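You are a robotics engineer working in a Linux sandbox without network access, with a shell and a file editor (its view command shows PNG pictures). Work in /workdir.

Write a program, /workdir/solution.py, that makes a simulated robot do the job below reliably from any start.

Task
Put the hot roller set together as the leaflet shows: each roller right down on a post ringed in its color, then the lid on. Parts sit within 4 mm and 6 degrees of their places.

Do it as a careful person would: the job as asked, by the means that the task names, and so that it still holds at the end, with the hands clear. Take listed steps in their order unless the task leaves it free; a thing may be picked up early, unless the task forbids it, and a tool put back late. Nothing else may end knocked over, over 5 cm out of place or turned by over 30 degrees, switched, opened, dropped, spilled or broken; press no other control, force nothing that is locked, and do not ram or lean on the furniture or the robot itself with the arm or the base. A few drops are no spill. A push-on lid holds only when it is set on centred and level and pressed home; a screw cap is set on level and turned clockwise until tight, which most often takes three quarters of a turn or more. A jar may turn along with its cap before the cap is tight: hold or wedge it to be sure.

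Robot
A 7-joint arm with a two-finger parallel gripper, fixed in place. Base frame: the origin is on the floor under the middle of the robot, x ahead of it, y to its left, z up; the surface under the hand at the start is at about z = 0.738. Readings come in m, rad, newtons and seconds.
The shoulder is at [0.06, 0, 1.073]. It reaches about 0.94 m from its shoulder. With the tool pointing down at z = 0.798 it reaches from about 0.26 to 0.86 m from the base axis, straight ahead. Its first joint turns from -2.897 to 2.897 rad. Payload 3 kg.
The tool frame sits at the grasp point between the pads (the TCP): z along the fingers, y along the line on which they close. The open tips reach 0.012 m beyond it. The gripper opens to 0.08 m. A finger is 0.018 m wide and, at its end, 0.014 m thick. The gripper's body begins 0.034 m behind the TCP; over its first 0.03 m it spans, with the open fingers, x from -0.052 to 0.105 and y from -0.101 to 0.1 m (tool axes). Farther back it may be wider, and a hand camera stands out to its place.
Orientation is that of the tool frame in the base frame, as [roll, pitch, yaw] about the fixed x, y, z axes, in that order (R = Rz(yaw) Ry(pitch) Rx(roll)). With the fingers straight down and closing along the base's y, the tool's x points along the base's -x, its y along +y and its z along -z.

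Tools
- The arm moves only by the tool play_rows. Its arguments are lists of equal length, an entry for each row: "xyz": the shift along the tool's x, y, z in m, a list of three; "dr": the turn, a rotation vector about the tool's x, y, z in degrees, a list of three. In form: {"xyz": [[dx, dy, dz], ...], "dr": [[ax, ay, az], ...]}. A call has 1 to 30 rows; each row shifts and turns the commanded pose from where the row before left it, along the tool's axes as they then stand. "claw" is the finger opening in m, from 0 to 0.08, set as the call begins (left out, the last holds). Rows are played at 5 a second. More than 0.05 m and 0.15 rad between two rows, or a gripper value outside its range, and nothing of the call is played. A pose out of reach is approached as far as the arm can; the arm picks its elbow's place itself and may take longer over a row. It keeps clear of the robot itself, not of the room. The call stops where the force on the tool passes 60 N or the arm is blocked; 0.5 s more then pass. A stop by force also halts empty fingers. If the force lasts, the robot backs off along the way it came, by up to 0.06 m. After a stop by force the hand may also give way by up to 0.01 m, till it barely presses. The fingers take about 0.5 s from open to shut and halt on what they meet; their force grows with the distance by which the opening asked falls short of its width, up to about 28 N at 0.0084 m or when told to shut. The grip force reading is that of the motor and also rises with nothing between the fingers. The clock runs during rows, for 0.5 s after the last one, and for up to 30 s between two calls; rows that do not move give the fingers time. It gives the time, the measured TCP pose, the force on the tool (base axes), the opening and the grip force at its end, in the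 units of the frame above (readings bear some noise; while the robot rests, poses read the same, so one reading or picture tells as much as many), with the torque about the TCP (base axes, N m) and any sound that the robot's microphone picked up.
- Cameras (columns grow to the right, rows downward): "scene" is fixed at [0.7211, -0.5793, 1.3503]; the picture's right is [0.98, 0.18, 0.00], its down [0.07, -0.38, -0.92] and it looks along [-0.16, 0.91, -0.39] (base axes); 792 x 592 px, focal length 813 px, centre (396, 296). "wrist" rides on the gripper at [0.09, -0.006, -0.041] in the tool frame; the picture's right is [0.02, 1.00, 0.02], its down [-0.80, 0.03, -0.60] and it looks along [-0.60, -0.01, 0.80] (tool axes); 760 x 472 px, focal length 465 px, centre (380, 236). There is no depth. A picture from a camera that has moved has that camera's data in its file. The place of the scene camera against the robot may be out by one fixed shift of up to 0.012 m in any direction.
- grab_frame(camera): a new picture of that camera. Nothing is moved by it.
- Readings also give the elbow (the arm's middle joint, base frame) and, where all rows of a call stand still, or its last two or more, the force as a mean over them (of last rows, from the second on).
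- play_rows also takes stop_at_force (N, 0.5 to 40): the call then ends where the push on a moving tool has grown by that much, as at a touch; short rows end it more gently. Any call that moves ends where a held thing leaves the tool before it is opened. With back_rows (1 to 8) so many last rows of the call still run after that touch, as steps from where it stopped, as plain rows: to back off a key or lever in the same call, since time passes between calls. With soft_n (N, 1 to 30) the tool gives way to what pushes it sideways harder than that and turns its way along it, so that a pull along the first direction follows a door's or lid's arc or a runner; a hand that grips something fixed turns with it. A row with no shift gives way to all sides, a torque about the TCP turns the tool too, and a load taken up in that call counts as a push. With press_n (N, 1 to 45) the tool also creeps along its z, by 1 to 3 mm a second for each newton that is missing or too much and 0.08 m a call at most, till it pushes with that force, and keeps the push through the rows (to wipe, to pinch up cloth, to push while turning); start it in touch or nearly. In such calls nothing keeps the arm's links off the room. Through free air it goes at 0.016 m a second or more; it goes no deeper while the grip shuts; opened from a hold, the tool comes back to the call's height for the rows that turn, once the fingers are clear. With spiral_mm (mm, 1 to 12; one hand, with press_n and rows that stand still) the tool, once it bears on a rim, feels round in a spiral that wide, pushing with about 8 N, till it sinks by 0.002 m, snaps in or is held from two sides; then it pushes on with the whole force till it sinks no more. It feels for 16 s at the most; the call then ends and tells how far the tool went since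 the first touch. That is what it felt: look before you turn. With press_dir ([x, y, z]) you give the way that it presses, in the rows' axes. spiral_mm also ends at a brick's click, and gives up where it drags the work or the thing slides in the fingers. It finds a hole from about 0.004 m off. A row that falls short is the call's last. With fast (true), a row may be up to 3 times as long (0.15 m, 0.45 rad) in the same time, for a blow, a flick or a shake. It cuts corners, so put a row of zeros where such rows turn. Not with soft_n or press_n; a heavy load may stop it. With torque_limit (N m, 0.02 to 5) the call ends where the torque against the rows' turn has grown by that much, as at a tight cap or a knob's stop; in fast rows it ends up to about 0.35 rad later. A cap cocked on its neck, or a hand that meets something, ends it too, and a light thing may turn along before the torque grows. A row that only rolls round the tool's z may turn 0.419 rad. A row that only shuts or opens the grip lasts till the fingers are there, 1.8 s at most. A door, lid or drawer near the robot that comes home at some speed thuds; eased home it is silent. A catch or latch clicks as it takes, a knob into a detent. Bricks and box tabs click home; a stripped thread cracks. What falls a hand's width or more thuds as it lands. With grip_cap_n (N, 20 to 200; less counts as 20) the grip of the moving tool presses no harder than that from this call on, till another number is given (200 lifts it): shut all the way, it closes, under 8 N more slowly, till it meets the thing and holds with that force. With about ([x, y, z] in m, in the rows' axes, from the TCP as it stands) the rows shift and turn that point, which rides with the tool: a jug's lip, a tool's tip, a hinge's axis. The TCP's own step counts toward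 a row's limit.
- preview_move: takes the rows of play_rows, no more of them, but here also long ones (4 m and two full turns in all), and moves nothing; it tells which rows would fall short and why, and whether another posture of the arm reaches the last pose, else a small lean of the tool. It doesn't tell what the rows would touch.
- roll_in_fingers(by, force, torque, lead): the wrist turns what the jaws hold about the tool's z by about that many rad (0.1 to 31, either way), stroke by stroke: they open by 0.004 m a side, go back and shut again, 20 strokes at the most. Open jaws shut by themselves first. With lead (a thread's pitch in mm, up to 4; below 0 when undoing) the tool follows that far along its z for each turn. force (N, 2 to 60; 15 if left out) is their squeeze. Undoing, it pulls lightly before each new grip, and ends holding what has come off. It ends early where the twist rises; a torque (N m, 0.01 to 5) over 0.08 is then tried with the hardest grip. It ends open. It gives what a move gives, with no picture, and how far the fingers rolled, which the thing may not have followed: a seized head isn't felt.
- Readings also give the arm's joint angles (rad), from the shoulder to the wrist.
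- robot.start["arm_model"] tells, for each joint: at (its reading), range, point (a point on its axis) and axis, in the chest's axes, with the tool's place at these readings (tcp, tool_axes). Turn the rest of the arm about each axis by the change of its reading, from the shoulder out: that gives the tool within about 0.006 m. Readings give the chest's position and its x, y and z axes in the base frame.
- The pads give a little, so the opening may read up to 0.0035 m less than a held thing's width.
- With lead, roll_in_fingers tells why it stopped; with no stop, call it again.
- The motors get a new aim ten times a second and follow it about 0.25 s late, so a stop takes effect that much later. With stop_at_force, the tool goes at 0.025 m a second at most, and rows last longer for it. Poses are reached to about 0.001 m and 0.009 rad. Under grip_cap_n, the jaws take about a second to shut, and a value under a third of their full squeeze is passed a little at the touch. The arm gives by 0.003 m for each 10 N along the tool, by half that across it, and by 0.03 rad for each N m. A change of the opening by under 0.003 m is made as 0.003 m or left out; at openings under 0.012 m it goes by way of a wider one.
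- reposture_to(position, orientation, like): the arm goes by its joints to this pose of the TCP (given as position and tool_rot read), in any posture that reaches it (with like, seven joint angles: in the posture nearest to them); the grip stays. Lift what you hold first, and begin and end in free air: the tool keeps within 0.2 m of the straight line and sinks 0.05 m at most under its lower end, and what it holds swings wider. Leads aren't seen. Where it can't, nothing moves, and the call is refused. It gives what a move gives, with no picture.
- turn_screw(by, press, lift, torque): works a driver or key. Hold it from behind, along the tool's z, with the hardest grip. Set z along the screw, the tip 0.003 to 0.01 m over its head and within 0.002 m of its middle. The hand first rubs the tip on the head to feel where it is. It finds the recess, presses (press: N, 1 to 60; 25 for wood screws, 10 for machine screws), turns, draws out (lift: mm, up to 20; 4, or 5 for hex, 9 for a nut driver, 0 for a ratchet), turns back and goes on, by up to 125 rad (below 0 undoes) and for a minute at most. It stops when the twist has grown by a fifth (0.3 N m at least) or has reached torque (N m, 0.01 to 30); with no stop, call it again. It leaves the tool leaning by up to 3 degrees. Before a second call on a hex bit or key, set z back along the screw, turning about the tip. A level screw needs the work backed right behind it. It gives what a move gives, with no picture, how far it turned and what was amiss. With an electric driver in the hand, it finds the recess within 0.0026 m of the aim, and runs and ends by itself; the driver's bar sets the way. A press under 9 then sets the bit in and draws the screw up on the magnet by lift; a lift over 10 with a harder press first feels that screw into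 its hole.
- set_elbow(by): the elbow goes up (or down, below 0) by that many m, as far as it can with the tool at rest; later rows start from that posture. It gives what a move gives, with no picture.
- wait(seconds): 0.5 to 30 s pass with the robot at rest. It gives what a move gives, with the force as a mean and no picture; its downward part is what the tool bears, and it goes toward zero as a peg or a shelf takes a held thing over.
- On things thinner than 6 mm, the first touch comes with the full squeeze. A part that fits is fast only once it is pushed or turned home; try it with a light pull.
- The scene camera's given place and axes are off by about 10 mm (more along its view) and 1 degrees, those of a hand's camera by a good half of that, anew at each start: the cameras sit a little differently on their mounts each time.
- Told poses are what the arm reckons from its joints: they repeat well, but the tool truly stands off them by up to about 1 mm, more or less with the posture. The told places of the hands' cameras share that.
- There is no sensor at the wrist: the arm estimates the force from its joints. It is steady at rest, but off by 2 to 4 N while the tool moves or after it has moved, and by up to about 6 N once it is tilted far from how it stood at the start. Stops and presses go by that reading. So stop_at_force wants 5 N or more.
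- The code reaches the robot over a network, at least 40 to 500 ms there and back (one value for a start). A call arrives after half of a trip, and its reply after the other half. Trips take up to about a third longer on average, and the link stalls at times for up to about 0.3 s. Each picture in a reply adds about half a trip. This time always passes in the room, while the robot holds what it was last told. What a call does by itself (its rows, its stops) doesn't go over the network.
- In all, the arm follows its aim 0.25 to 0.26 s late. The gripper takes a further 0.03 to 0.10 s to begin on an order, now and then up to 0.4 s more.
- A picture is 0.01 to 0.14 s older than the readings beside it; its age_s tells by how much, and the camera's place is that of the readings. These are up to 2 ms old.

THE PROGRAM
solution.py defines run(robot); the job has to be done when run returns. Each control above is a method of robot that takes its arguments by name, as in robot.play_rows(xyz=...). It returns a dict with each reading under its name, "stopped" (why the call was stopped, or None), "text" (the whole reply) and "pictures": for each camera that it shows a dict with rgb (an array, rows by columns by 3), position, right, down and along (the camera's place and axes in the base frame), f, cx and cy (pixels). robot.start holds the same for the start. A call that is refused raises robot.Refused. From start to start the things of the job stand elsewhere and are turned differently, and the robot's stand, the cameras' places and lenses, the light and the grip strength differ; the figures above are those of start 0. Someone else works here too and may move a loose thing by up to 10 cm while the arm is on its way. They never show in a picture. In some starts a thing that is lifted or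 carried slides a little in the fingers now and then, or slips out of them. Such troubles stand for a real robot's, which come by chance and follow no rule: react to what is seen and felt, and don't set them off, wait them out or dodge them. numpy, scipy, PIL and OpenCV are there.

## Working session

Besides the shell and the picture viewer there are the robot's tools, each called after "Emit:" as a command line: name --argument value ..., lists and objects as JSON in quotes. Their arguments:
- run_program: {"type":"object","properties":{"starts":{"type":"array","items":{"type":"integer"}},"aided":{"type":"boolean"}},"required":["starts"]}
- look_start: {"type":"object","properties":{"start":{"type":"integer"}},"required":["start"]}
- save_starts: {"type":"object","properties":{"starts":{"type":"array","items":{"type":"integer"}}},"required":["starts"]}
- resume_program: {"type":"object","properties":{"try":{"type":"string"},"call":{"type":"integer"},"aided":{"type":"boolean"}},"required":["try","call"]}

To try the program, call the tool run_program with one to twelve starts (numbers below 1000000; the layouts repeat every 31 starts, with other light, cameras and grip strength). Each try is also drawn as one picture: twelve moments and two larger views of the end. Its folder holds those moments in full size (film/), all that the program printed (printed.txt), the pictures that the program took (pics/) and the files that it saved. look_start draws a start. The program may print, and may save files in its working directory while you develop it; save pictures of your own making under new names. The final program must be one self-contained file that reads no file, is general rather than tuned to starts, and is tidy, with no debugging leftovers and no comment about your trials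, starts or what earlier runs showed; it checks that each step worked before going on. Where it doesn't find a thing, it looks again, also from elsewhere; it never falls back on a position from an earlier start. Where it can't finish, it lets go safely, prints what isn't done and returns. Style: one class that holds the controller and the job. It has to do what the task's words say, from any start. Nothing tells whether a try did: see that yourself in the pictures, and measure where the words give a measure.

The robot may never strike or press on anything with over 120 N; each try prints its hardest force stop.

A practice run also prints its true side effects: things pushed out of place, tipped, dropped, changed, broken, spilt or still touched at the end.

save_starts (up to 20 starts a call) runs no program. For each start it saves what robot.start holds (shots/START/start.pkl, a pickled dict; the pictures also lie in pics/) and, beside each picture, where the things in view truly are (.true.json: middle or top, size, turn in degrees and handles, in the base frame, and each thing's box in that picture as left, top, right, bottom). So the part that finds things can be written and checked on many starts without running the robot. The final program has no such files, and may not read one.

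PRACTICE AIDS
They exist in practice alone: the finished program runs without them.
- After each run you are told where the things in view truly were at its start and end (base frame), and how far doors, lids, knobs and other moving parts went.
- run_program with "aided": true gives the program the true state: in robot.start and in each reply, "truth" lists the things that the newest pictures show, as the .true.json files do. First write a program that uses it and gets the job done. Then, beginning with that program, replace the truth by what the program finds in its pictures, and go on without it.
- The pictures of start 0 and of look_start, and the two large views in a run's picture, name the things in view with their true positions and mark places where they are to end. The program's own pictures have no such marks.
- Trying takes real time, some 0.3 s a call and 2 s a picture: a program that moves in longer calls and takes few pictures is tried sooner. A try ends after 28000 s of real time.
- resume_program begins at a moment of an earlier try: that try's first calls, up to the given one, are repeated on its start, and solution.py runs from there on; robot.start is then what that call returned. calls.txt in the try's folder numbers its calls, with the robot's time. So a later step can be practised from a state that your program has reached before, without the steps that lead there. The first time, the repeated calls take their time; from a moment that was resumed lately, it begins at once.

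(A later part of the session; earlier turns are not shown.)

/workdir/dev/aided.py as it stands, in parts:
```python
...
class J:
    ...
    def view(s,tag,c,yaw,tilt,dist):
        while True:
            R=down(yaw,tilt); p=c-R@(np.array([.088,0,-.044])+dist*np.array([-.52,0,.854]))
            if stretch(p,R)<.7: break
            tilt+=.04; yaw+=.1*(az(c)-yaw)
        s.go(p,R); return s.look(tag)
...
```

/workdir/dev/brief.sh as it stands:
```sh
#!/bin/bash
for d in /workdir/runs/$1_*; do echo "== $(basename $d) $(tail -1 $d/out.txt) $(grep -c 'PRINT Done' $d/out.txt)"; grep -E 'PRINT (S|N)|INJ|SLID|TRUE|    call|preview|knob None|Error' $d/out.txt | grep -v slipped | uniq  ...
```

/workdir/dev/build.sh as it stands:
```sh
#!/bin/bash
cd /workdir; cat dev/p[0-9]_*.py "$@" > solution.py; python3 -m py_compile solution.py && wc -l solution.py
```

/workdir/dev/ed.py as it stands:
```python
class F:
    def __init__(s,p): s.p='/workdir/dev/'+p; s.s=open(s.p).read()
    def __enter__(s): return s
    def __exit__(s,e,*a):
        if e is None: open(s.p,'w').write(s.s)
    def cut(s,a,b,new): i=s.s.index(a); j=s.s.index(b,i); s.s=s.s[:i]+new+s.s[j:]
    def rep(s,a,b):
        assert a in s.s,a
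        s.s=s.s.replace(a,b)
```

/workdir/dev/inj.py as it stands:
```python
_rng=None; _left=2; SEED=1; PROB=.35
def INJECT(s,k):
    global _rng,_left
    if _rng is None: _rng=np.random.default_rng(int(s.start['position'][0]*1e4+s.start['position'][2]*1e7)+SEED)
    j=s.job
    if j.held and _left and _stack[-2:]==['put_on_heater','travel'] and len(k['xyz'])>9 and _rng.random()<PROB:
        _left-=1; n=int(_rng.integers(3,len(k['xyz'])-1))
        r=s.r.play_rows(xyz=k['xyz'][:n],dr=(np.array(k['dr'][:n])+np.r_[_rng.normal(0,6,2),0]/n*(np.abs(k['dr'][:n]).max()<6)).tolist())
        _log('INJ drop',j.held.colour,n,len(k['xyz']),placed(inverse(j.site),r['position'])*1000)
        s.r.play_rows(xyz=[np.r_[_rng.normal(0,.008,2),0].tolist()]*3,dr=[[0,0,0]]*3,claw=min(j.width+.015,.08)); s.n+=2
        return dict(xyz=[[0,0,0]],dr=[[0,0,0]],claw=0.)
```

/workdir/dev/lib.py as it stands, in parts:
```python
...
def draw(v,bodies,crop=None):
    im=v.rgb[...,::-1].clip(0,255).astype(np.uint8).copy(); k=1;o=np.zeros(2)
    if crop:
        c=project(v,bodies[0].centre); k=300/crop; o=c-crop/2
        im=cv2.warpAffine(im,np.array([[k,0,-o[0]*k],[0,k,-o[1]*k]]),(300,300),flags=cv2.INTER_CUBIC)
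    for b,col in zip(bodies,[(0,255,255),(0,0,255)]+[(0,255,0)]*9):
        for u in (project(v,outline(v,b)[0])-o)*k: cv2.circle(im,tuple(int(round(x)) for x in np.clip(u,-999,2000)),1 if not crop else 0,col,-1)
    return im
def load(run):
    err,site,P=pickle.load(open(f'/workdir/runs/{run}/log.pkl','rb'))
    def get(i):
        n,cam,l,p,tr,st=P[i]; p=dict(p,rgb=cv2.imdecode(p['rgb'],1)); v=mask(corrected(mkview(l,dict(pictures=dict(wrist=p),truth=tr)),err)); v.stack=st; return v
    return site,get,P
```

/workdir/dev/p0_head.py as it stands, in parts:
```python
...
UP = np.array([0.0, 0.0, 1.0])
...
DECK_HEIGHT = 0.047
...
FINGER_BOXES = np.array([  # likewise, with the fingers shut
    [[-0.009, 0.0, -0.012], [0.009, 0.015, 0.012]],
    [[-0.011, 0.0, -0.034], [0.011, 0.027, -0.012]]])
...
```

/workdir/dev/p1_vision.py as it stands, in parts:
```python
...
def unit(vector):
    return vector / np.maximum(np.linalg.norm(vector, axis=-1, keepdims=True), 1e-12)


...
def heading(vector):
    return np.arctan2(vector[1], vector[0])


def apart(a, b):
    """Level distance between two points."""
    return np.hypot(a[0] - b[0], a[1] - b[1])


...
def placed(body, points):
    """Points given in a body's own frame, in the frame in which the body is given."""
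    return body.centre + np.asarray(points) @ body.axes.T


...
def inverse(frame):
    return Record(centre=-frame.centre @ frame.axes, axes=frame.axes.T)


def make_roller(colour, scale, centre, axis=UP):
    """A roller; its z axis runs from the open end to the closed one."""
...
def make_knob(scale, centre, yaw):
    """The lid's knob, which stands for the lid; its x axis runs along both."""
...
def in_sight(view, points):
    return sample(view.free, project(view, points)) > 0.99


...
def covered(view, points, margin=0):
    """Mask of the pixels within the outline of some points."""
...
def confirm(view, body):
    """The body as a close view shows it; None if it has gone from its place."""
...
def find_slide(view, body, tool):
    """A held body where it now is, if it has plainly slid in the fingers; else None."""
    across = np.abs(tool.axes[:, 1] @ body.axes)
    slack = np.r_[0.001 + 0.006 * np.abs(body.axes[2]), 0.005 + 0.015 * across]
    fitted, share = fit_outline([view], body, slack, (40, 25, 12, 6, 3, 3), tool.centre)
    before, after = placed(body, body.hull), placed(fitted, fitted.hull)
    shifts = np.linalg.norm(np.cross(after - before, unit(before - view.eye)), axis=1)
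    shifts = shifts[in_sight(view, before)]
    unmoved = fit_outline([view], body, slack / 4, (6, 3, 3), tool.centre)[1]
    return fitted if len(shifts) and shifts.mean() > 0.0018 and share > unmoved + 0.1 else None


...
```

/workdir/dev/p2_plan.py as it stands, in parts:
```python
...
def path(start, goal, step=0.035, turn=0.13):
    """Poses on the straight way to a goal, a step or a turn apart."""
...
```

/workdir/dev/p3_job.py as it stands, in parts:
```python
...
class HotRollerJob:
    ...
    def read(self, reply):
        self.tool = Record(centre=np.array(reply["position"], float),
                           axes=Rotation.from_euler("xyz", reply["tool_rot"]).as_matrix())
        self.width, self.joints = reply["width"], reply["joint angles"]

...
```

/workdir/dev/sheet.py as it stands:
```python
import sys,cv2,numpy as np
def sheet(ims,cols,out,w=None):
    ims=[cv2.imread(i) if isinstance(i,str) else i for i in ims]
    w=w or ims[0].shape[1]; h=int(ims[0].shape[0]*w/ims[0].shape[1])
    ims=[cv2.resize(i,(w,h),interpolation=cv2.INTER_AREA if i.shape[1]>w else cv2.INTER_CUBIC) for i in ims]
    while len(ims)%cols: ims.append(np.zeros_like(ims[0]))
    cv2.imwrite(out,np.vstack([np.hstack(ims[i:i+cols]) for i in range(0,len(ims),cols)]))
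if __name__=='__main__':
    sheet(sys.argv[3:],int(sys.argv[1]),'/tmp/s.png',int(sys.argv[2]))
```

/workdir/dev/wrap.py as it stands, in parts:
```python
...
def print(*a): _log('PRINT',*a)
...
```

Emit:
run_program --starts '[127,128,129,130,131,132,133,134,135,136,137,138]' --aided true

```text
start 127: the program ran to its end; ended at 289 s after 165 calls; force stops 0; side effects: none; picture: runs/019_start127/film.png
truly, at the start (base frame, m): small pink roller middle [0.482, 0.392, 0.768], turned 20.0 degrees; small pink roller middle [0.633, 0.392, 0.768], turned -37.0 degrees; medium teal roller middle [0.699, 0.412, 0.768], turned -16.0 degrees; medium teal roller middle [0.559, 0.437, 0.768], turned 176.0 degrees; large purple roller middle [0.606, 0.332, 0.768], turned -112.0 degrees; large purple roller middle [0.64, 0.478, 0.768], turned -96.0 degrees; heater lid middle [0.263, 0.752, 0.786], turned 38.0 degrees
truly, at the end (base frame, m): small pink roller middle [0.36, 0.566, 0.815], turned 20.0 degrees; small pink roller middle [0.397, 0.613, 0.815], turned 9.0 degrees; medium teal roller middle [0.436, 0.581, 0.815], turned -1.0 degrees; medium teal roller middle [0.399, 0.535, 0.815], turned -168.0 degrees; large purple roller middle [0.443, 0.498, 0.815], turned -50.0 degrees; large purple roller middle [0.481, 0.545, 0.815], turned -139.0 degrees; heater lid middle [0.421, 0.555, 0.825], turned -39.0 degrees; roller heater middle [0.422, 0.554, 0.783], turned -39.0 degrees; roller board middle [0.428, 0.561, 0.734], turned -39.0 degrees; roller leaflet middle [0.63, 0.738, 0.864], turned -37.0 degrees

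start 128: the program ran to its end; ended at 269 s after 167 calls; force stops 0; side effects: none; picture: runs/019_start128/film.png
truly, at the start (base frame, m): small pink roller middle [0.558, 0.068, 0.776], turned -140.0 degrees; small pink roller middle [0.663, -0.088, 0.776], turned 133.0 degrees; medium teal roller middle [0.769, -0.128, 0.776], turned 119.0 degrees; medium teal roller middle [0.656, 0.036, 0.776], turned 179.0 degrees; large purple roller middle [0.609, -0.09, 0.776], turned -22.0 degrees; large purple roller middle [0.74, -0.012, 0.776], turned 1.0 degrees; heater lid middle [0.581, 0.467, 0.794], turned 37.0 degrees; roller heater middle [0.65, 0.182, 0.791], turned -86.0 degrees; roller board middle [0.659, 0.182, 0.741], turned -86.0 degrees
truly, at the end (base frame, m): small pink roller middle [0.615, 0.237, 0.823], turned -123.0 degrees; small pink roller middle [0.677, 0.242, 0.823], turned 103.0 degrees; medium teal roller middle [0.681, 0.19, 0.823], turned 103.0 degrees; medium teal roller middle [0.619, 0.186, 0.823], turned 180.0 degrees; large purple roller middle [0.623, 0.126, 0.823], turned 38.0 degrees; large purple roller middle [0.685, 0.13, 0.823], turned -45.0 degrees; heater lid middle [0.65, 0.181, 0.833], turned 95.0 degrees; roller heater middle [0.65, 0.182, 0.791], turned -86.0 degrees; roller board middle [0.659, 0.182, 0.741], turned -86.0 degrees; roller leaflet middle [0.926, 0.256, 0.871], turned -86.0 degrees

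start 129: the program ran to its end; ended at 333 s after 183 calls; force stops 0; side effects: none; picture: runs/019_start129/film.png
truly, at the start (base frame, m): small pink roller middle [0.498, 0.327, 0.786], turned 135.0 degrees; small pink roller middle [0.661, 0.259, 0.786], turned -178.0 degrees; medium teal roller middle [0.759, 0.346, 0.786], turned -171.0 degrees; medium teal roller middle [0.596, 0.367, 0.786], turned -69.0 degrees; large purple roller middle [0.55, 0.23, 0.786], turned -76.0 degrees; large purple roller middle [0.678, 0.405, 0.786], turned -57.0 degrees; heater lid middle [0.344, 0.704, 0.803], turned -145.0 degrees; roller heater middle [0.485, 0.494, 0.801], turned -52.0 degrees; roller board middle [0.493, 0.5, 0.752], turned -52.0 degrees
truly, at the end (base frame, m): small pink roller middle [0.427, 0.519, 0.832], turned 149.0 degrees; small pink roller middle [0.474, 0.557, 0.832], turned -177.0 degrees; medium teal roller middle [0.458, 0.48, 0.832], turned -96.0 degrees; medium teal roller middle [0.505, 0.518, 0.832], turned -84.0 degrees; large purple roller middle [0.495, 0.434, 0.832], turned -105.0 degrees; large purple roller middle [0.541, 0.472, 0.832], turned -102.0 degrees; heater lid middle [0.485, 0.494, 0.842], turned -51.0 degrees; roller heater middle [0.485, 0.494, 0.801], turned -52.0 degrees; roller board middle [0.493, 0.5, 0.752], turned -52.0 degrees; roller leaflet middle [0.719, 0.663, 0.882], turned -52.0 degrees

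start 130: the program ran to its end; ended at 271 s after 164 calls; force stops 0; side effects: none; picture: runs/019_start130/film.png
truly, at the start (base frame, m): small pink roller middle [0.569, -0.053, 0.775], turned 53.0 degrees; small pink roller middle [0.695, -0.155, 0.775], turned -37.0 degrees; medium teal roller middle [0.787, -0.196, 0.775], turned -47.0 degrees; medium teal roller middle [0.691, -0.074, 0.775], turned -50.0 degrees; large purple roller middle [0.583, -0.175, 0.775], turned -171.0 degrees; large purple roller middle [0.794, -0.068, 0.775], turned -139.0 degrees; heater lid middle [0.691, 0.423, 0.793], turned -121.0 degrees; coral towel middle [0.648, -0.414, 0.759], its own corners [[0.609, -0.301, 0.744], [0.569, -0.408, 0.744], [0.548, -0.527, 0.745], [0.64, -0.32, 0.78]], 29% lying open
truly, at the end (base frame, m): small pink roller middle [0.656, 0.177, 0.822], turned 38.0 degrees; small pink roller middle [0.717, 0.177, 0.822], turned -67.0 degrees; medium teal roller middle [0.656, 0.127, 0.822], turned -31.0 degrees; medium teal roller middle [0.717, 0.126, 0.822], turned -4.0 degrees; large purple roller middle [0.655, 0.067, 0.822], turned 159.0 degrees; large purple roller middle [0.717, 0.067, 0.822], turned -93.0 degrees; heater lid middle [0.687, 0.12, 0.832], turned -91.0 degrees; roller heater middle [0.686, 0.12, 0.79], turned -91.0 degrees; roller board middle [0.696, 0.12, 0.741], turned -91.0 degrees; roller leaflet middle [0.966, 0.104, 0.87], turned -90.0 degrees

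start 131: the program ran to its end; ended at 265 s after 165 calls; force stops 0; side effects: none; picture: runs/019_start131/film.png
truly, at the start (base frame, m): small pink roller middle [0.467, 0.463, 0.78], turned 3.0 degrees; small pink roller middle [0.66, 0.416, 0.78], turned 8.0 degrees; medium teal roller middle [0.694, 0.47, 0.78], turned -58.0 degrees; medium teal roller middle [0.543, 0.506, 0.78], turned 59.0 degrees; large purple roller middle [0.602, 0.362, 0.78], turned -115.0 degrees; large purple roller middle [0.603, 0.549, 0.78], turned -102.0 degrees; heater lid middle [0.225, 0.845, 0.797], turned 83.0 degrees; roller heater middle [0.42, 0.623, 0.795], turned -43.0 degrees; roller board middle [0.427, 0.63, 0.746], turned -43.0 degrees
truly, at the end (base frame, m): small pink roller middle [0.358, 0.639, 0.827], turned 34.0 degrees; small pink roller middle [0.4, 0.684, 0.827], turned 38.0 degrees; medium teal roller middle [0.437, 0.65, 0.827], turned -74.0 degrees; medium teal roller middle [0.396, 0.606, 0.827], turned 59.0 degrees; large purple roller middle [0.439, 0.565, 0.827], turned -55.0 degrees; large purple roller middle [0.48, 0.61, 0.827], turned -132.0 degrees; heater lid middle [0.421, 0.624, 0.837], turned 137.0 degrees; roller heater middle [0.42, 0.623, 0.795], turned -43.0 degrees; roller board middle [0.427, 0.63, 0.746], turned -43.0 degrees; roller leaflet middle [0.58, 0.848, 0.875], turned -43.0 degrees

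start 132: the program ran to its end; ended at 324 s after 165 calls; force stops 0; side effects: none; picture: runs/019_start132/film.png
truly, at the start (base frame, m): small pink roller middle [0.446, 0.403, 0.785], turned -84.0 degrees; small pink roller middle [0.597, 0.359, 0.785], turned -179.0 degrees; medium teal roller middle [0.646, 0.453, 0.785], turned -12.0 degrees; medium teal roller middle [0.509, 0.468, 0.785], turned -22.0 degrees; large purple roller middle [0.513, 0.297, 0.785], turned 49.0 degrees; large purple roller middle [0.619, 0.494, 0.785], turned 168.0 degrees; heater lid middle [0.203, 0.76, 0.803], turned 134.0 degrees; coral towel middle [0.746, 0.168, 0.769], its own corners [[0.639, 0.223, 0.754], [0.684, 0.118, 0.754], [0.751, 0.017, 0.755], [0.676, 0.231, 0.79]], 29% lying open
truly, at the end (base frame, m): small pink roller middle [0.344, 0.603, 0.833], turned -69.0 degrees; small pink roller middle [0.389, 0.645, 0.833], turned 151.0 degrees; medium teal roller middle [0.424, 0.608, 0.833], turned 33.0 degrees; medium teal roller middle [0.379, 0.565, 0.833], turned -37.0 degrees; large purple roller middle [0.42, 0.522, 0.833], turned 18.0 degrees; large purple roller middle [0.464, 0.564, 0.833], turned -147.0 degrees; heater lid middle [0.406, 0.582, 0.843], turned 133.0 degrees; roller heater middle [0.405, 0.582, 0.801], turned -47.0 degrees; roller board middle [0.412, 0.589, 0.751], turned -47.0 degrees; roller leaflet middle [0.618, 0.758, 0.88], turned -49.0 degrees

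start 133: the program ran to its end; ended at 265 s after 164 calls; force stops 0; side effects: none; picture: runs/019_start133/film.png
truly, at the start (base frame, m): small pink roller middle [0.553, -0.196, 0.777], turned 18.0 degrees; small pink roller middle [0.639, -0.289, 0.777], turned 86.0 degrees; medium teal roller middle [0.709, -0.328, 0.777], turned 178.0 degrees; medium teal roller middle [0.666, -0.152, 0.777], turned -60.0 degrees; large purple roller middle [0.551, -0.274, 0.777], turned 72.0 degrees; large purple roller middle [0.762, -0.188, 0.777], turned 117.0 degrees; heater lid middle [0.635, 0.244, 0.794], turned 87.0 degrees; roller heater middle [0.646, -0.015, 0.792], turned -92.0 degrees
truly, at the end (base frame, m): small pink roller middle [0.678, 0.038, 0.823], turned 1.0 degrees; small pink roller middle [0.619, 0.041, 0.823], turned 57.0 degrees; medium teal roller middle [0.676, -0.01, 0.823], turned 148.0 degrees; medium teal roller middle [0.617, -0.008, 0.823], turned -90.0 degrees; large purple roller middle [0.615, -0.064, 0.823], turned 58.0 degrees; large purple roller middle [0.674, -0.067, 0.823], turned 87.0 degrees; heater lid middle [0.647, -0.015, 0.832], turned 88.0 degrees; roller heater middle [0.646, -0.015, 0.792], turned -92.0 degrees; roller board middle [0.656, -0.015, 0.744], turned -92.0 degrees; roller leaflet middle [0.926, 0.009, 0.874], turned -93.0 degrees

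start 134: the program ran to its end; ended at 258 s after 166 calls; force stops 0; side effects: none; picture: runs/019_start134/film.png
truly, at the start (base frame, m): small pink roller middle [0.57, -0.053, 0.769], turned 86.0 degrees; small pink roller middle [0.669, -0.212, 0.769], turned -64.0 degrees; medium teal roller middle [0.749, -0.161, 0.769], turned -53.0 degrees; medium teal roller middle [0.665, -0.059, 0.769], turned -109.0 degrees; large purple roller middle [0.566, -0.18, 0.769], turned 50.0 degrees; large purple roller middle [0.768, -0.07, 0.769], turned -23.0 degrees; heater lid middle [0.72, 0.359, 0.786], turned 155.0 degrees
truly, at the end (base frame, m): small pink roller middle [0.646, 0.164, 0.814], turned 101.0 degrees; small pink roller middle [0.704, 0.16, 0.814], turned -93.0 degrees; medium teal roller middle [0.701, 0.113, 0.814], turned -38.0 degrees; medium teal roller middle [0.644, 0.115, 0.814], turned -109.0 degrees; large purple roller middle [0.641, 0.059, 0.814], turned 20.0 degrees; large purple roller middle [0.699, 0.057, 0.814], turned 22.0 degrees; heater lid middle [0.672, 0.108, 0.823], turned 87.0 degrees; roller heater middle [0.672, 0.108, 0.784], turned -93.0 degrees; roller board middle [0.681, 0.108, 0.737], turned -93.0 degrees; roller leaflet middle [0.949, 0.102, 0.867], turned -96.0 degrees

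start 135: the program ran to its end; ended at 301 s after 165 calls; force stops 0; side effects: none; picture: runs/019_start135/film.png
truly, at the start (base frame, m): small pink roller middle [0.576, 0.271, 0.778], turned 125.0 degrees; small pink roller middle [0.749, 0.246, 0.778], turned -171.0 degrees; medium teal roller middle [0.792, 0.266, 0.778], turned 17.0 degrees; medium teal roller middle [0.641, 0.346, 0.778], turned 170.0 degrees; large purple roller middle [0.635, 0.194, 0.778], turned 155.0 degrees; large purple roller middle [0.717, 0.352, 0.778], turned 35.0 degrees; heater lid middle [0.39, 0.7, 0.796], turned -15.0 degrees; roller heater middle [0.538, 0.455, 0.793], turned -51.0 degrees; roller board middle [0.546, 0.461, 0.743], turned -51.0 degrees
truly, at the end (base frame, m): small pink roller middle [0.479, 0.48, 0.826], turned 124.0 degrees; small pink roller middle [0.527, 0.52, 0.826], turned 175.0 degrees; medium teal roller middle [0.559, 0.48, 0.826], turned 1.0 degrees; medium teal roller middle [0.511, 0.44, 0.826], turned 110.0 degrees; large purple roller middle [0.548, 0.394, 0.826], turned 140.0 degrees; large purple roller middle [0.597, 0.433, 0.826], turned -1.0 degrees; heater lid middle [0.539, 0.455, 0.836], turned -51.0 degrees; roller heater middle [0.539, 0.455, 0.793], turned -51.0 degrees; roller board middle [0.546, 0.461, 0.743], turned -51.0 degrees; roller leaflet middle [0.756, 0.63, 0.873], turned -51.0 degrees

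start 136: the program ran to its end; ended at 757 s after 338 calls; force stops 0; side effects: none; picture: runs/019_start136/film.png
truly, at the start (base frame, m): small pink roller middle [0.585, -0.119, 0.784], turned 105.0 degrees; small pink roller middle [0.681, -0.224, 0.784], turned 120.0 degrees; medium teal roller middle [0.786, -0.219, 0.784], turned 139.0 degrees; medium teal roller middle [0.698, -0.092, 0.784], turned -141.0 degrees; large purple roller middle [0.584, -0.22, 0.784], turned -158.0 degrees; large purple roller middle [0.769, -0.14, 0.784], turned -118.0 degrees; heater lid middle [0.691, 0.277, 0.802], turned 178.0 degrees; roller heater middle [0.679, 0.053, 0.799], turned -88.0 degrees; roller board middle [0.689, 0.054, 0.75], turned -88.0 degrees
truly, at the end (base frame, m): small pink roller middle [0.648, 0.109, 0.831], turned 104.0 degrees; small pink roller middle [0.707, 0.11, 0.831], turned 135.0 degrees; medium teal roller middle [0.65, 0.058, 0.831], turned 90.0 degrees; medium teal roller middle [0.709, 0.059, 0.831], turned -156.0 degrees; large purple roller middle [0.652, 0.0, 0.831], turned -174.0 degrees; large purple roller middle [0.711, 0.002, 0.831], turned -150.0 degrees; heater lid middle [0.679, 0.054, 0.84], turned 92.0 degrees; roller heater middle [0.679, 0.053, 0.799], turned -88.0 degrees; roller board middle [0.689, 0.054, 0.75], turned -88.0 degrees; roller leaflet middle [0.959, 0.027, 0.88], turned -89.0 degrees

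start 137: the program ran to its end; ended at 284 s after 181 calls; force stops 0; side effects: none; picture: runs/019_start137/film.png
truly, at the start (base frame, m): small pink roller middle [0.551, -0.199, 0.774], turned 165.0 degrees; small pink roller middle [0.644, -0.321, 0.774], turned -124.0 degrees; medium teal roller middle [0.757, -0.334, 0.774], turned -171.0 degrees; medium teal roller middle [0.678, -0.202, 0.774], turned -162.0 degrees; large purple roller middle [0.591, -0.312, 0.774], turned -115.0 degrees; large purple roller middle [0.769, -0.203, 0.774], turned 7.0 degrees; heater lid middle [0.633, 0.205, 0.791], turned -107.0 degrees; roller heater middle [0.659, -0.044, 0.789], turned -92.0 degrees; roller board middle [0.669, -0.044, 0.74], turned -92.0 degrees
truly, at the end (base frame, m): small pink roller middle [0.632, 0.012, 0.82], turned 165.0 degrees; small pink roller middle [0.691, 0.01, 0.82], turned -139.0 degrees; medium teal roller middle [0.689, -0.039, 0.82], turned -154.0 degrees; medium teal roller middle [0.63, -0.038, 0.82], turned -178.0 degrees; large purple roller middle [0.628, -0.095, 0.82], turned -129.0 degrees; large purple roller middle [0.688, -0.096, 0.82], turned -24.0 degrees; heater lid middle [0.659, -0.044, 0.829], turned -91.0 degrees; roller heater middle [0.659, -0.044, 0.789], turned -92.0 degrees; roller board middle [0.669, -0.044, 0.74], turned -92.0 degrees; roller leaflet middle [0.941, -0.108, 0.87], turned -92.0 degrees

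start 138: the program ran to its end; ended at 268 s after 167 calls; force stops 0; side effects: none; picture: runs/019_start138/film.png
truly, at the start (base frame, m): small pink roller middle [0.572, -0.138, 0.778], turned -52.0 degrees; small pink roller middle [0.676, -0.27, 0.778], turned -113.0 degrees; medium teal roller middle [0.746, -0.282, 0.778], turned 142.0 degrees; medium teal roller middle [0.675, -0.177, 0.778], turned 11.0 degrees; large purple roller middle [0.588, -0.248, 0.778], turned -98.0 degrees; large purple roller middle [0.775, -0.188, 0.778], turned -27.0 degrees; heater lid middle [0.639, 0.245, 0.795], turned -167.0 degrees
truly, at the end (base frame, m): small pink roller middle [0.644, 0.068, 0.824], turned -53.0 degrees; small pink roller middle [0.703, 0.068, 0.824], turned -114.0 degrees; medium teal roller middle [0.643, 0.019, 0.824], turned 156.0 degrees; medium teal roller middle [0.702, 0.019, 0.824], turned -34.0 degrees; large purple roller middle [0.643, -0.038, 0.824], turned -112.0 degrees; large purple roller middle [0.701, -0.038, 0.824], turned -57.0 degrees; heater lid middle [0.673, 0.013, 0.833], turned -90.0 degrees; roller heater middle [0.672, 0.013, 0.793], turned -91.0 degrees; roller board middle [0.682, 0.013, 0.745], turned -91.0 degrees; roller leaflet middle [0.957, 0.014, 0.874], turned -92.0 degrees
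```

```bash
cd /workdir && dev/brief.sh 019 8 | cut -c1-140
```

```text
== 019_start127 cpu 16 time 288 calls 165 pics 48 1
== 019_start128 cpu 17 time 269 calls 167 pics 49 1
== 019_start129 cpu 19 time 333 calls 183 pics 55 1
PRINT Setback: it is no longer where it was seen.
== 019_start130 cpu 16 time 271 calls 164 pics 47 1
== 019_start131 cpu 15 time 265 calls 165 pics 48 1
26/p10 t41 check_hold  TRUE [ 3.9  0.  -2.4] tilt 1
== 019_start132 cpu 16 time 324 calls 165 pics 48 1
== 019_start133 cpu 17 time 265 calls 164 pics 47 1
== 019_start134 cpu 17 time 258 calls 166 pics 48 1
== 019_start135 cpu 16 time 300 calls 165 pics 47 1
104/p29 t183 check_hold SLID [-0.1  0.3 -3.8] [-0. -0.  0.] TRUE [-6.8 -0.1  2.9] tilt 1
    call 108 196.5 row 2: it sank and bears again, or is 0.0364 {'the tool went since the first touch': [-0.0072, 0.0022, -0.0465]} ['put_on
== 019_start136 cpu 39 time 756 calls 338 pics 109 1
PRINT Setback: it is no longer where it was seen.
    call 169 378.1 row 7: the held thing left the tool;  0.0 {'heard': 'thud'} ['put_on_heater', 'travel'] [  56.6 -129.6  125.4]
325/p104 t725 check_hold SLID [-0.1 -0.2  4.1] [ 0. -0.  0.] TRUE [ 1.8 -0.6  3.4] tilt 0
== 019_start137 cpu 18 time 284 calls 181 pics 54 1
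PRINT Setback: it is no longer where it was seen.
== 019_start138 cpu 18 time 267 calls 167 pics 49 1
```

```bash
cd /workdir && grep -A3 -B2 TRUE runs/019_start131/out.txt runs/019_start135/out.txt -h | cut -c1-150; cat > dev/t13.py <<'E'
from lib import *
import os,re
ims=[];E=[];n=0
for d in sorted(sum([glob.glob(f'runs/{a}*') for a in sys.argv[1:]],[])):
    if '012_start104' in d: continue
    H,get,P=load(os.path.basename(d)); txt=open(d+'/out.txt').read()
    for m in re.finditer(r'/p(\d+) t\d+ pick \[(.*?)\]; (\d\d\.\d)',txt):
        i=int(m[1])+1; w=float(m[3]); c=None if w<19 else 'pink' if w<26.5 else 'teal' if w<32.5 else 'purple'
        if P[i][5][-1]!='check_hold' or w>45: continue
        v=get(i); T=[x for x in v.truth if (c or 'lid') in x['name']]
        if not T or v.tool.axes[2,2]>-.97: continue
        T=min(T,key=lambda x:np.linalg.norm(x['centre']-v.tool.centre))
        if T['tilt']>20: continue
        v.free[:]=1; corners=np.array([q for box in FINGER_BOXES for q in product(*box.T)])
        for side in(1,-1): v.free[covered(v,placed(v.tool,(corners+[0,v.width/2,0])*[1,side,1]),10)]=0
        p=placed(v.tool,np.array(m[2].split(),float)/1000)
        k=make_roller(c,H.scale,p) if c else make_knob(H.scale,p,heading(v.tool.axes[:,0])); off=-UP*.0396*H.scale*(not c)
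        err=lambda b:(placed(inverse(v.tool),T['centre'])-placed(inverse(v.tool),placed(b,off)))*1000
        s=find_slide(v,k,v.tool); b=s or k; E.append([bool(c),*err(b)])
        if abs(err(b)[0])>2.5 or abs(err(b)[2])>3.2 or abs(err(k)[0])>2.5:
            print(d[5:],i,c,'true',err(k),T['tilt'],'left',err(b),'%.1f'%np.degrees(np.arccos(b.axes[2,2])),bool(s)); ims.append(draw(v,[k,b])[200:,200:560])
E=np.array(E)
for r in(0,1): print((E[:,0]==r).sum(),E[E[:,0]==r,1:].mean(0).round(2).tolist(),E[E[:,0]==r,1:].std(0).round(2).tolist())
if ims: sheet(ims[:8],4,'/tmp/s.png',360)
E
python3 dev/t13.py 009 012 013 016 017 018 019
```

```text
22/p9 t36 lower 0.2; [0.7, -0.8, 2.2]
23/p9 t38 pick [-0.3  0.  14.8]; 23.9
26/p10 t41 check_hold  TRUE [ 3.9  0.  -2.4] tilt 1
29/p10 t48 lower -2.2; [1.1, 2.3, 4.0]
35/p12 t56 check_posts {1}; heater [421.5 623.4 795.1] yaw -42.9 s 1.011
37/p13 t60 locate_rollers teal [304.9  73.7  31.4]; purple [310.6 -68.1  31.8]; purple [184.7  70.5  31. ]; teal [169.2  -3.   32. ]; pink [316.8  10.
--
100/p28 t177 lower 0.4; [0.2, -1.0, 1.2]
101/p28 t179 pick [ 0.5  0.  15.4]; 36.9
104/p29 t183 check_hold SLID [-0.1  0.3 -3.8] [-0. -0.  0.] TRUE [-6.8 -0.1  2.9] tilt 1
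107/p29 t188 lower 52.7; [0.1, -1.3, 0.6]
    call 108 196.5 row 2: it sank and bears again, or is 0.0364 {'the tool went since the first touch': [-0.0072, 0.0022, -0.0465]} ['put_on_heater'] 
109/p29 t198 lower 6.1; [-1.2, 0.0, -0.1]
009_start22 48 None true [ 3.1 -0.2 -2. ] 0 left [ 3.1 -0.2 -2. ] 0.0 False
012_start105 62 None true [-4.4  0.3 -1.3] 5 left [-4.4  0.3 -1.3] 0.0 False
018_start124 36 pink true [-2.5  0.9  0.5] 2 left [-2.5  0.9  0.5] 0.0 False
019_start131 10 pink true [ 3.8  0.  -2.4] 1 left [ 3.8  0.  -2.4] 0.0 False
019_start135 29 purple true [-6.8 -0.1  2.9] 1 left [-6.6 -0.2  6.5] 0.1 True
54 [0.4, 0.05, -0.82] [1.0, 0.4, 0.9]
314 [-0.0, -0.13, 0.07] [0.76, 0.52, 0.92]
```

View /tmp/s.png

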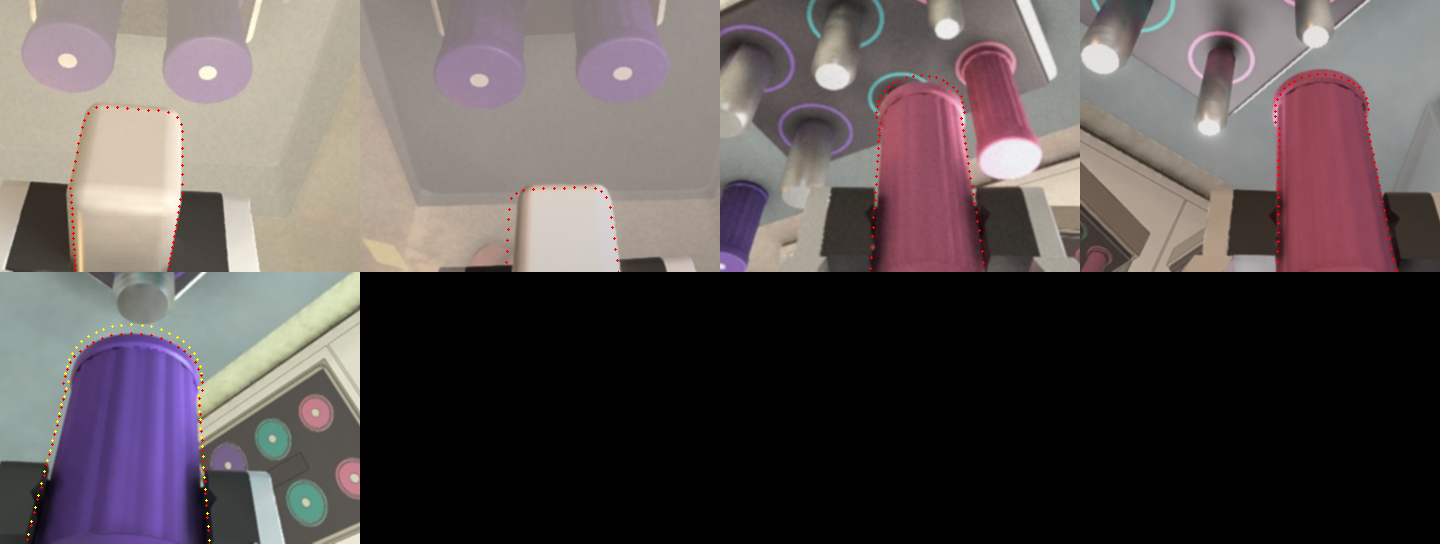

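```bash
cd /workdir && cat > dev/t14.py <<'E'
from lib import *
import os,re
ims=[];E=[]
for d in sorted(sum([glob.glob(f'runs/{a}*') for a in sys.argv[1:]],[])):
    if '012_start104' in d: continue
    H,get,P=load(os.path.basename(d)); txt=open(d+'/out.txt').read()
    for m in re.finditer(r'/p(\d+) t\d+ plan grip k-?0 \[(.*?)\] lean \[[-0. ]*\]',txt):
        i=int(m[1])+1; p=placed(H,np.array(m[2].split(),float)/1000-UP*(DECK_HEIGHT*H.scale+.006+.14*.062*H.scale))
        if P[i][5][-1]!='pick': continue
        v=get(i); T=[x for x in v.truth if x['name'].endswith('roller') and apart(x['centre'],p)<.015 and x['tilt']<3]
        if not T: continue
        T=T[0]; k=make_roller(T['name'].split()[1],H.scale,p); b=confirm(v,k)
        err=lambda b:(placed(inverse(v.tool),T['centre'])-placed(inverse(v.tool),b.centre))*1000
        if b: E.append([*err(k),*err(b)])
        if not b or abs(np.array(E[-1]))[[0,1,3,4]].max()>2.2:
            print(d[5:],i,k.colour,err(k),b and err(b)); ims.append(draw(v,[k,b or k],300))
print(len(E),np.mean(E,0).round(2).tolist(),np.std(E,0).round(2).tolist())
if ims: sheet(ims[-8:],4,'/tmp/s.png',300)
E
python3 dev/t14.py 012 013 016 017 018 019
```

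```text
012_start105 37 teal [ 2.2 -0.6 -0.4] [ 0.9 -0.1  0.1]
012_start107 13 pink [2.3 0.2 0.2] [0.7 0.3 1. ]
016_start105 23 teal [ 2.3 -0.7 -0.5] [ 0.9 -0.1  0.2]
017_start16 54 teal [ 2.7 -1.8 -0.4] [ 1.1 -1.4  0.7]Traceback (most recent call last):
  File "/workdir/dev/t14.py", line 8, in <module>
    i=int(m[1])+1; p=placed(H,np.array(m[2].split(),float)/1000-UP*(DECK_HEIGHT*H.scale+.006+.14*.062*H.scale))
                              ~~~~~~~~^^^^^^^^^^^^^^^^^^^^
ValueError: could not convert string to float: '91.1]'
```

View /tmp/s.png

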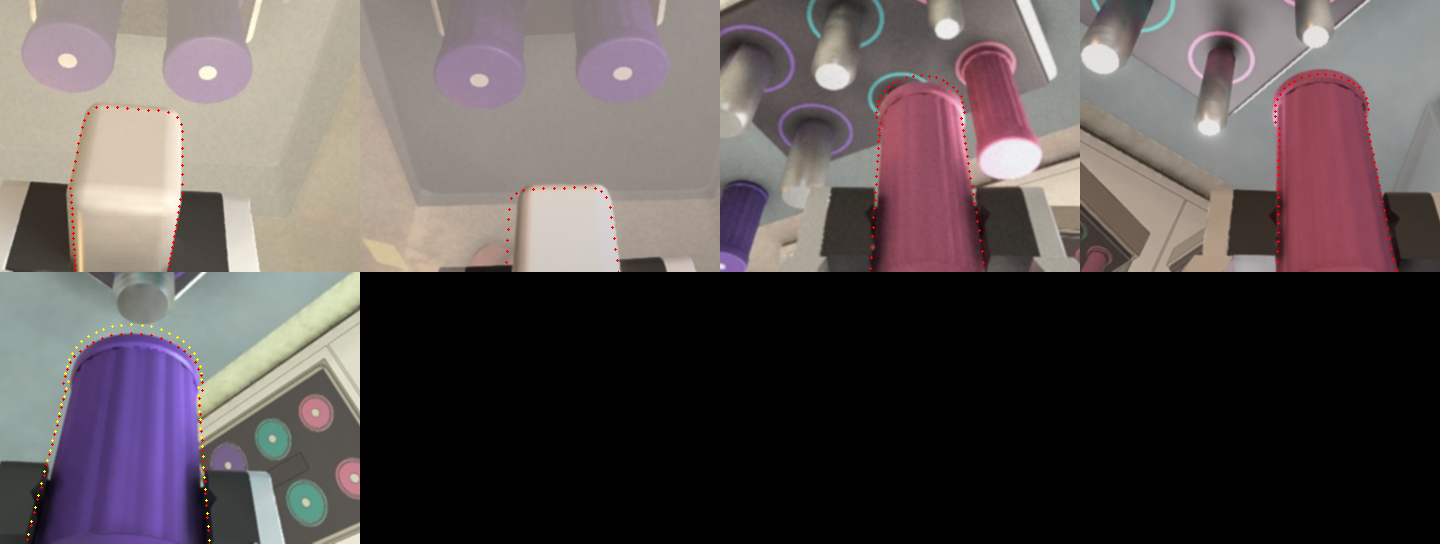

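```bash
cd /workdir && sed -i 's/k-?0 \\\[(\.\*?)/k-?0 \\[([^]]*)/' dev/t14.py && python3 dev/t14.py 012 013 016 017 018 019
```

```text
012_start105 37 teal [ 2.2 -0.6 -0.4] [ 0.9 -0.1  0.1]
012_start107 13 pink [2.3 0.2 0.2] [0.7 0.3 1. ]
016_start105 23 teal [ 2.3 -0.7 -0.5] [ 0.9 -0.1  0.2]
017_start16 54 teal [ 2.7 -1.8 -0.4] [ 1.1 -1.4  0.7]
019_start131 9 pink [ 0.5  0.  -2.5] [ 2.4  0.  -2.4]
300 [0.22, -0.12, -0.07, 0.01, -0.13, 0.06] [0.72, 0.69, 1.15, 0.57, 0.55, 0.76]
```

View /tmp/s.png

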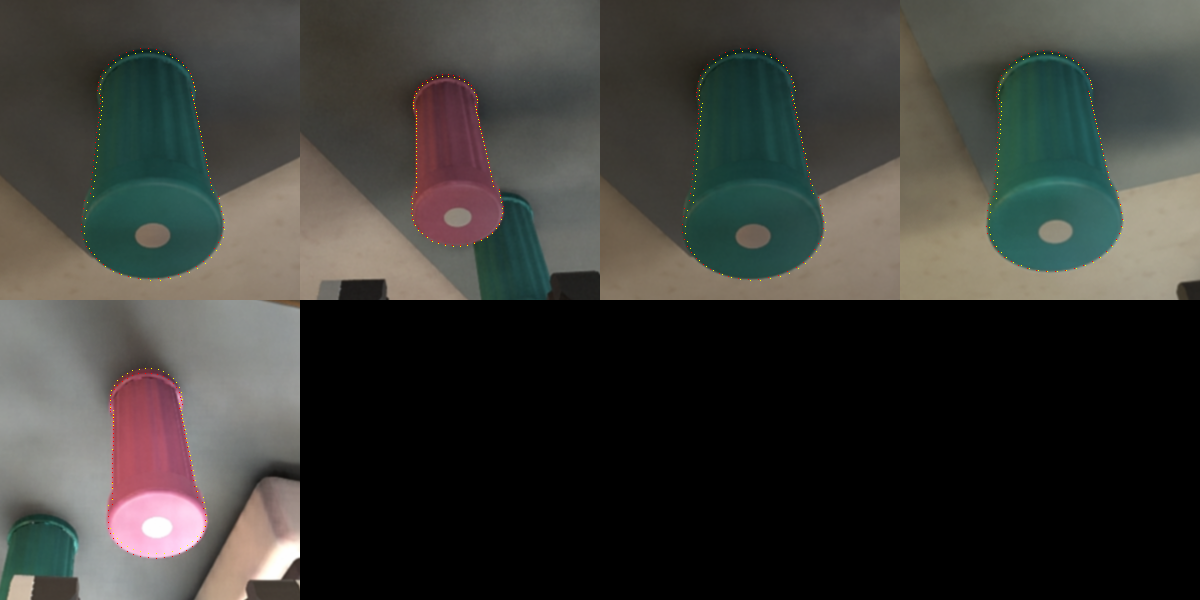

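```bash
cd /workdir && cat > /tmp/e.py <<'E'
import sys; sys.path.insert(0,'dev')
from ed import F
with F('p1_vision.py') as f:
    f.rep('''    slack = np.r_[0.001 + 0.006 * np.abs(body.axes[2]), 0.005 + 0.015 * across]
''','''    level = 0.003 if body.colour else 0.0015  # too little of the knob shows to tell its distance
    slack = np.r_[np.maximum(level, 0.007 * np.abs(body.axes[2])), 0.005 + 0.015 * across]
''')
    f.rep('''    shifts = np.linalg.norm(np.cross(after - before, unit(before - view.eye)), axis=1)
    shifts = shifts[in_sight(view, before)]
''','''    across_view = np.linalg.norm(np.cross(after - before, unit(before - view.eye)), axis=1)
    shifts = np.maximum(across_view, 0.4 * np.linalg.norm(after - before, axis=1))
    shifts = shifts[in_sight(view, before)]
''')
E
python3 /tmp/e.py; python3 dev/t13.py 009 012 013 016 017 018 019
```

```text
009_start22 48 None true [ 3.1 -0.2 -2. ] 0 left [ 3.1 -0.2 -2. ] 0.0 False
012_start105 62 None true [-4.4  0.3 -1.3] 5 left [-4.4  0.3 -1.3] 0.0 False
017_start8 105 None true [1.5 1.  2.9] 0 left [ 2.3  1.  -3.2] 0.1 True
018_start124 36 pink true [-2.5  0.9  0.5] 2 left [-2.5  0.9  0.5] 0.0 False
019_start131 10 pink true [ 3.8  0.  -2.4] 1 left [ 3.8  0.  -2.4] 0.0 False
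019_start135 29 purple true [-6.8 -0.1  2.9] 1 left [-2.1 -0.4  1.1] 0.4 True
54 [0.44, 0.05, -0.86] [1.05, 0.4, 0.94]
314 [0.02, -0.13, 0.07] [0.67, 0.52, 0.86]
```

```bash
cd /workdir && sed -i 's/else 0.0015  # too little/else 0.001  # too little/' dev/p1_vision.py && python3 - <<'E'
import sys; sys.path.insert(0,'dev')
from ed import F
with F('inj.py') as f:
    f.rep("_rng=None; _left=2;","_rng=None; _left={True:2,False:1};")
    f.rep("j.held and _left and","j.held and _left[bool(j.held.colour)] and")
    f.rep("<PROB:","<(PROB if j.held.colour else .6):")
    f.rep("_left-=1","_left[bool(j.held.colour)]-=1")
E
dev/build.sh dev/wrap.py dev/inj.py
```

```text
1477 solution.py
```

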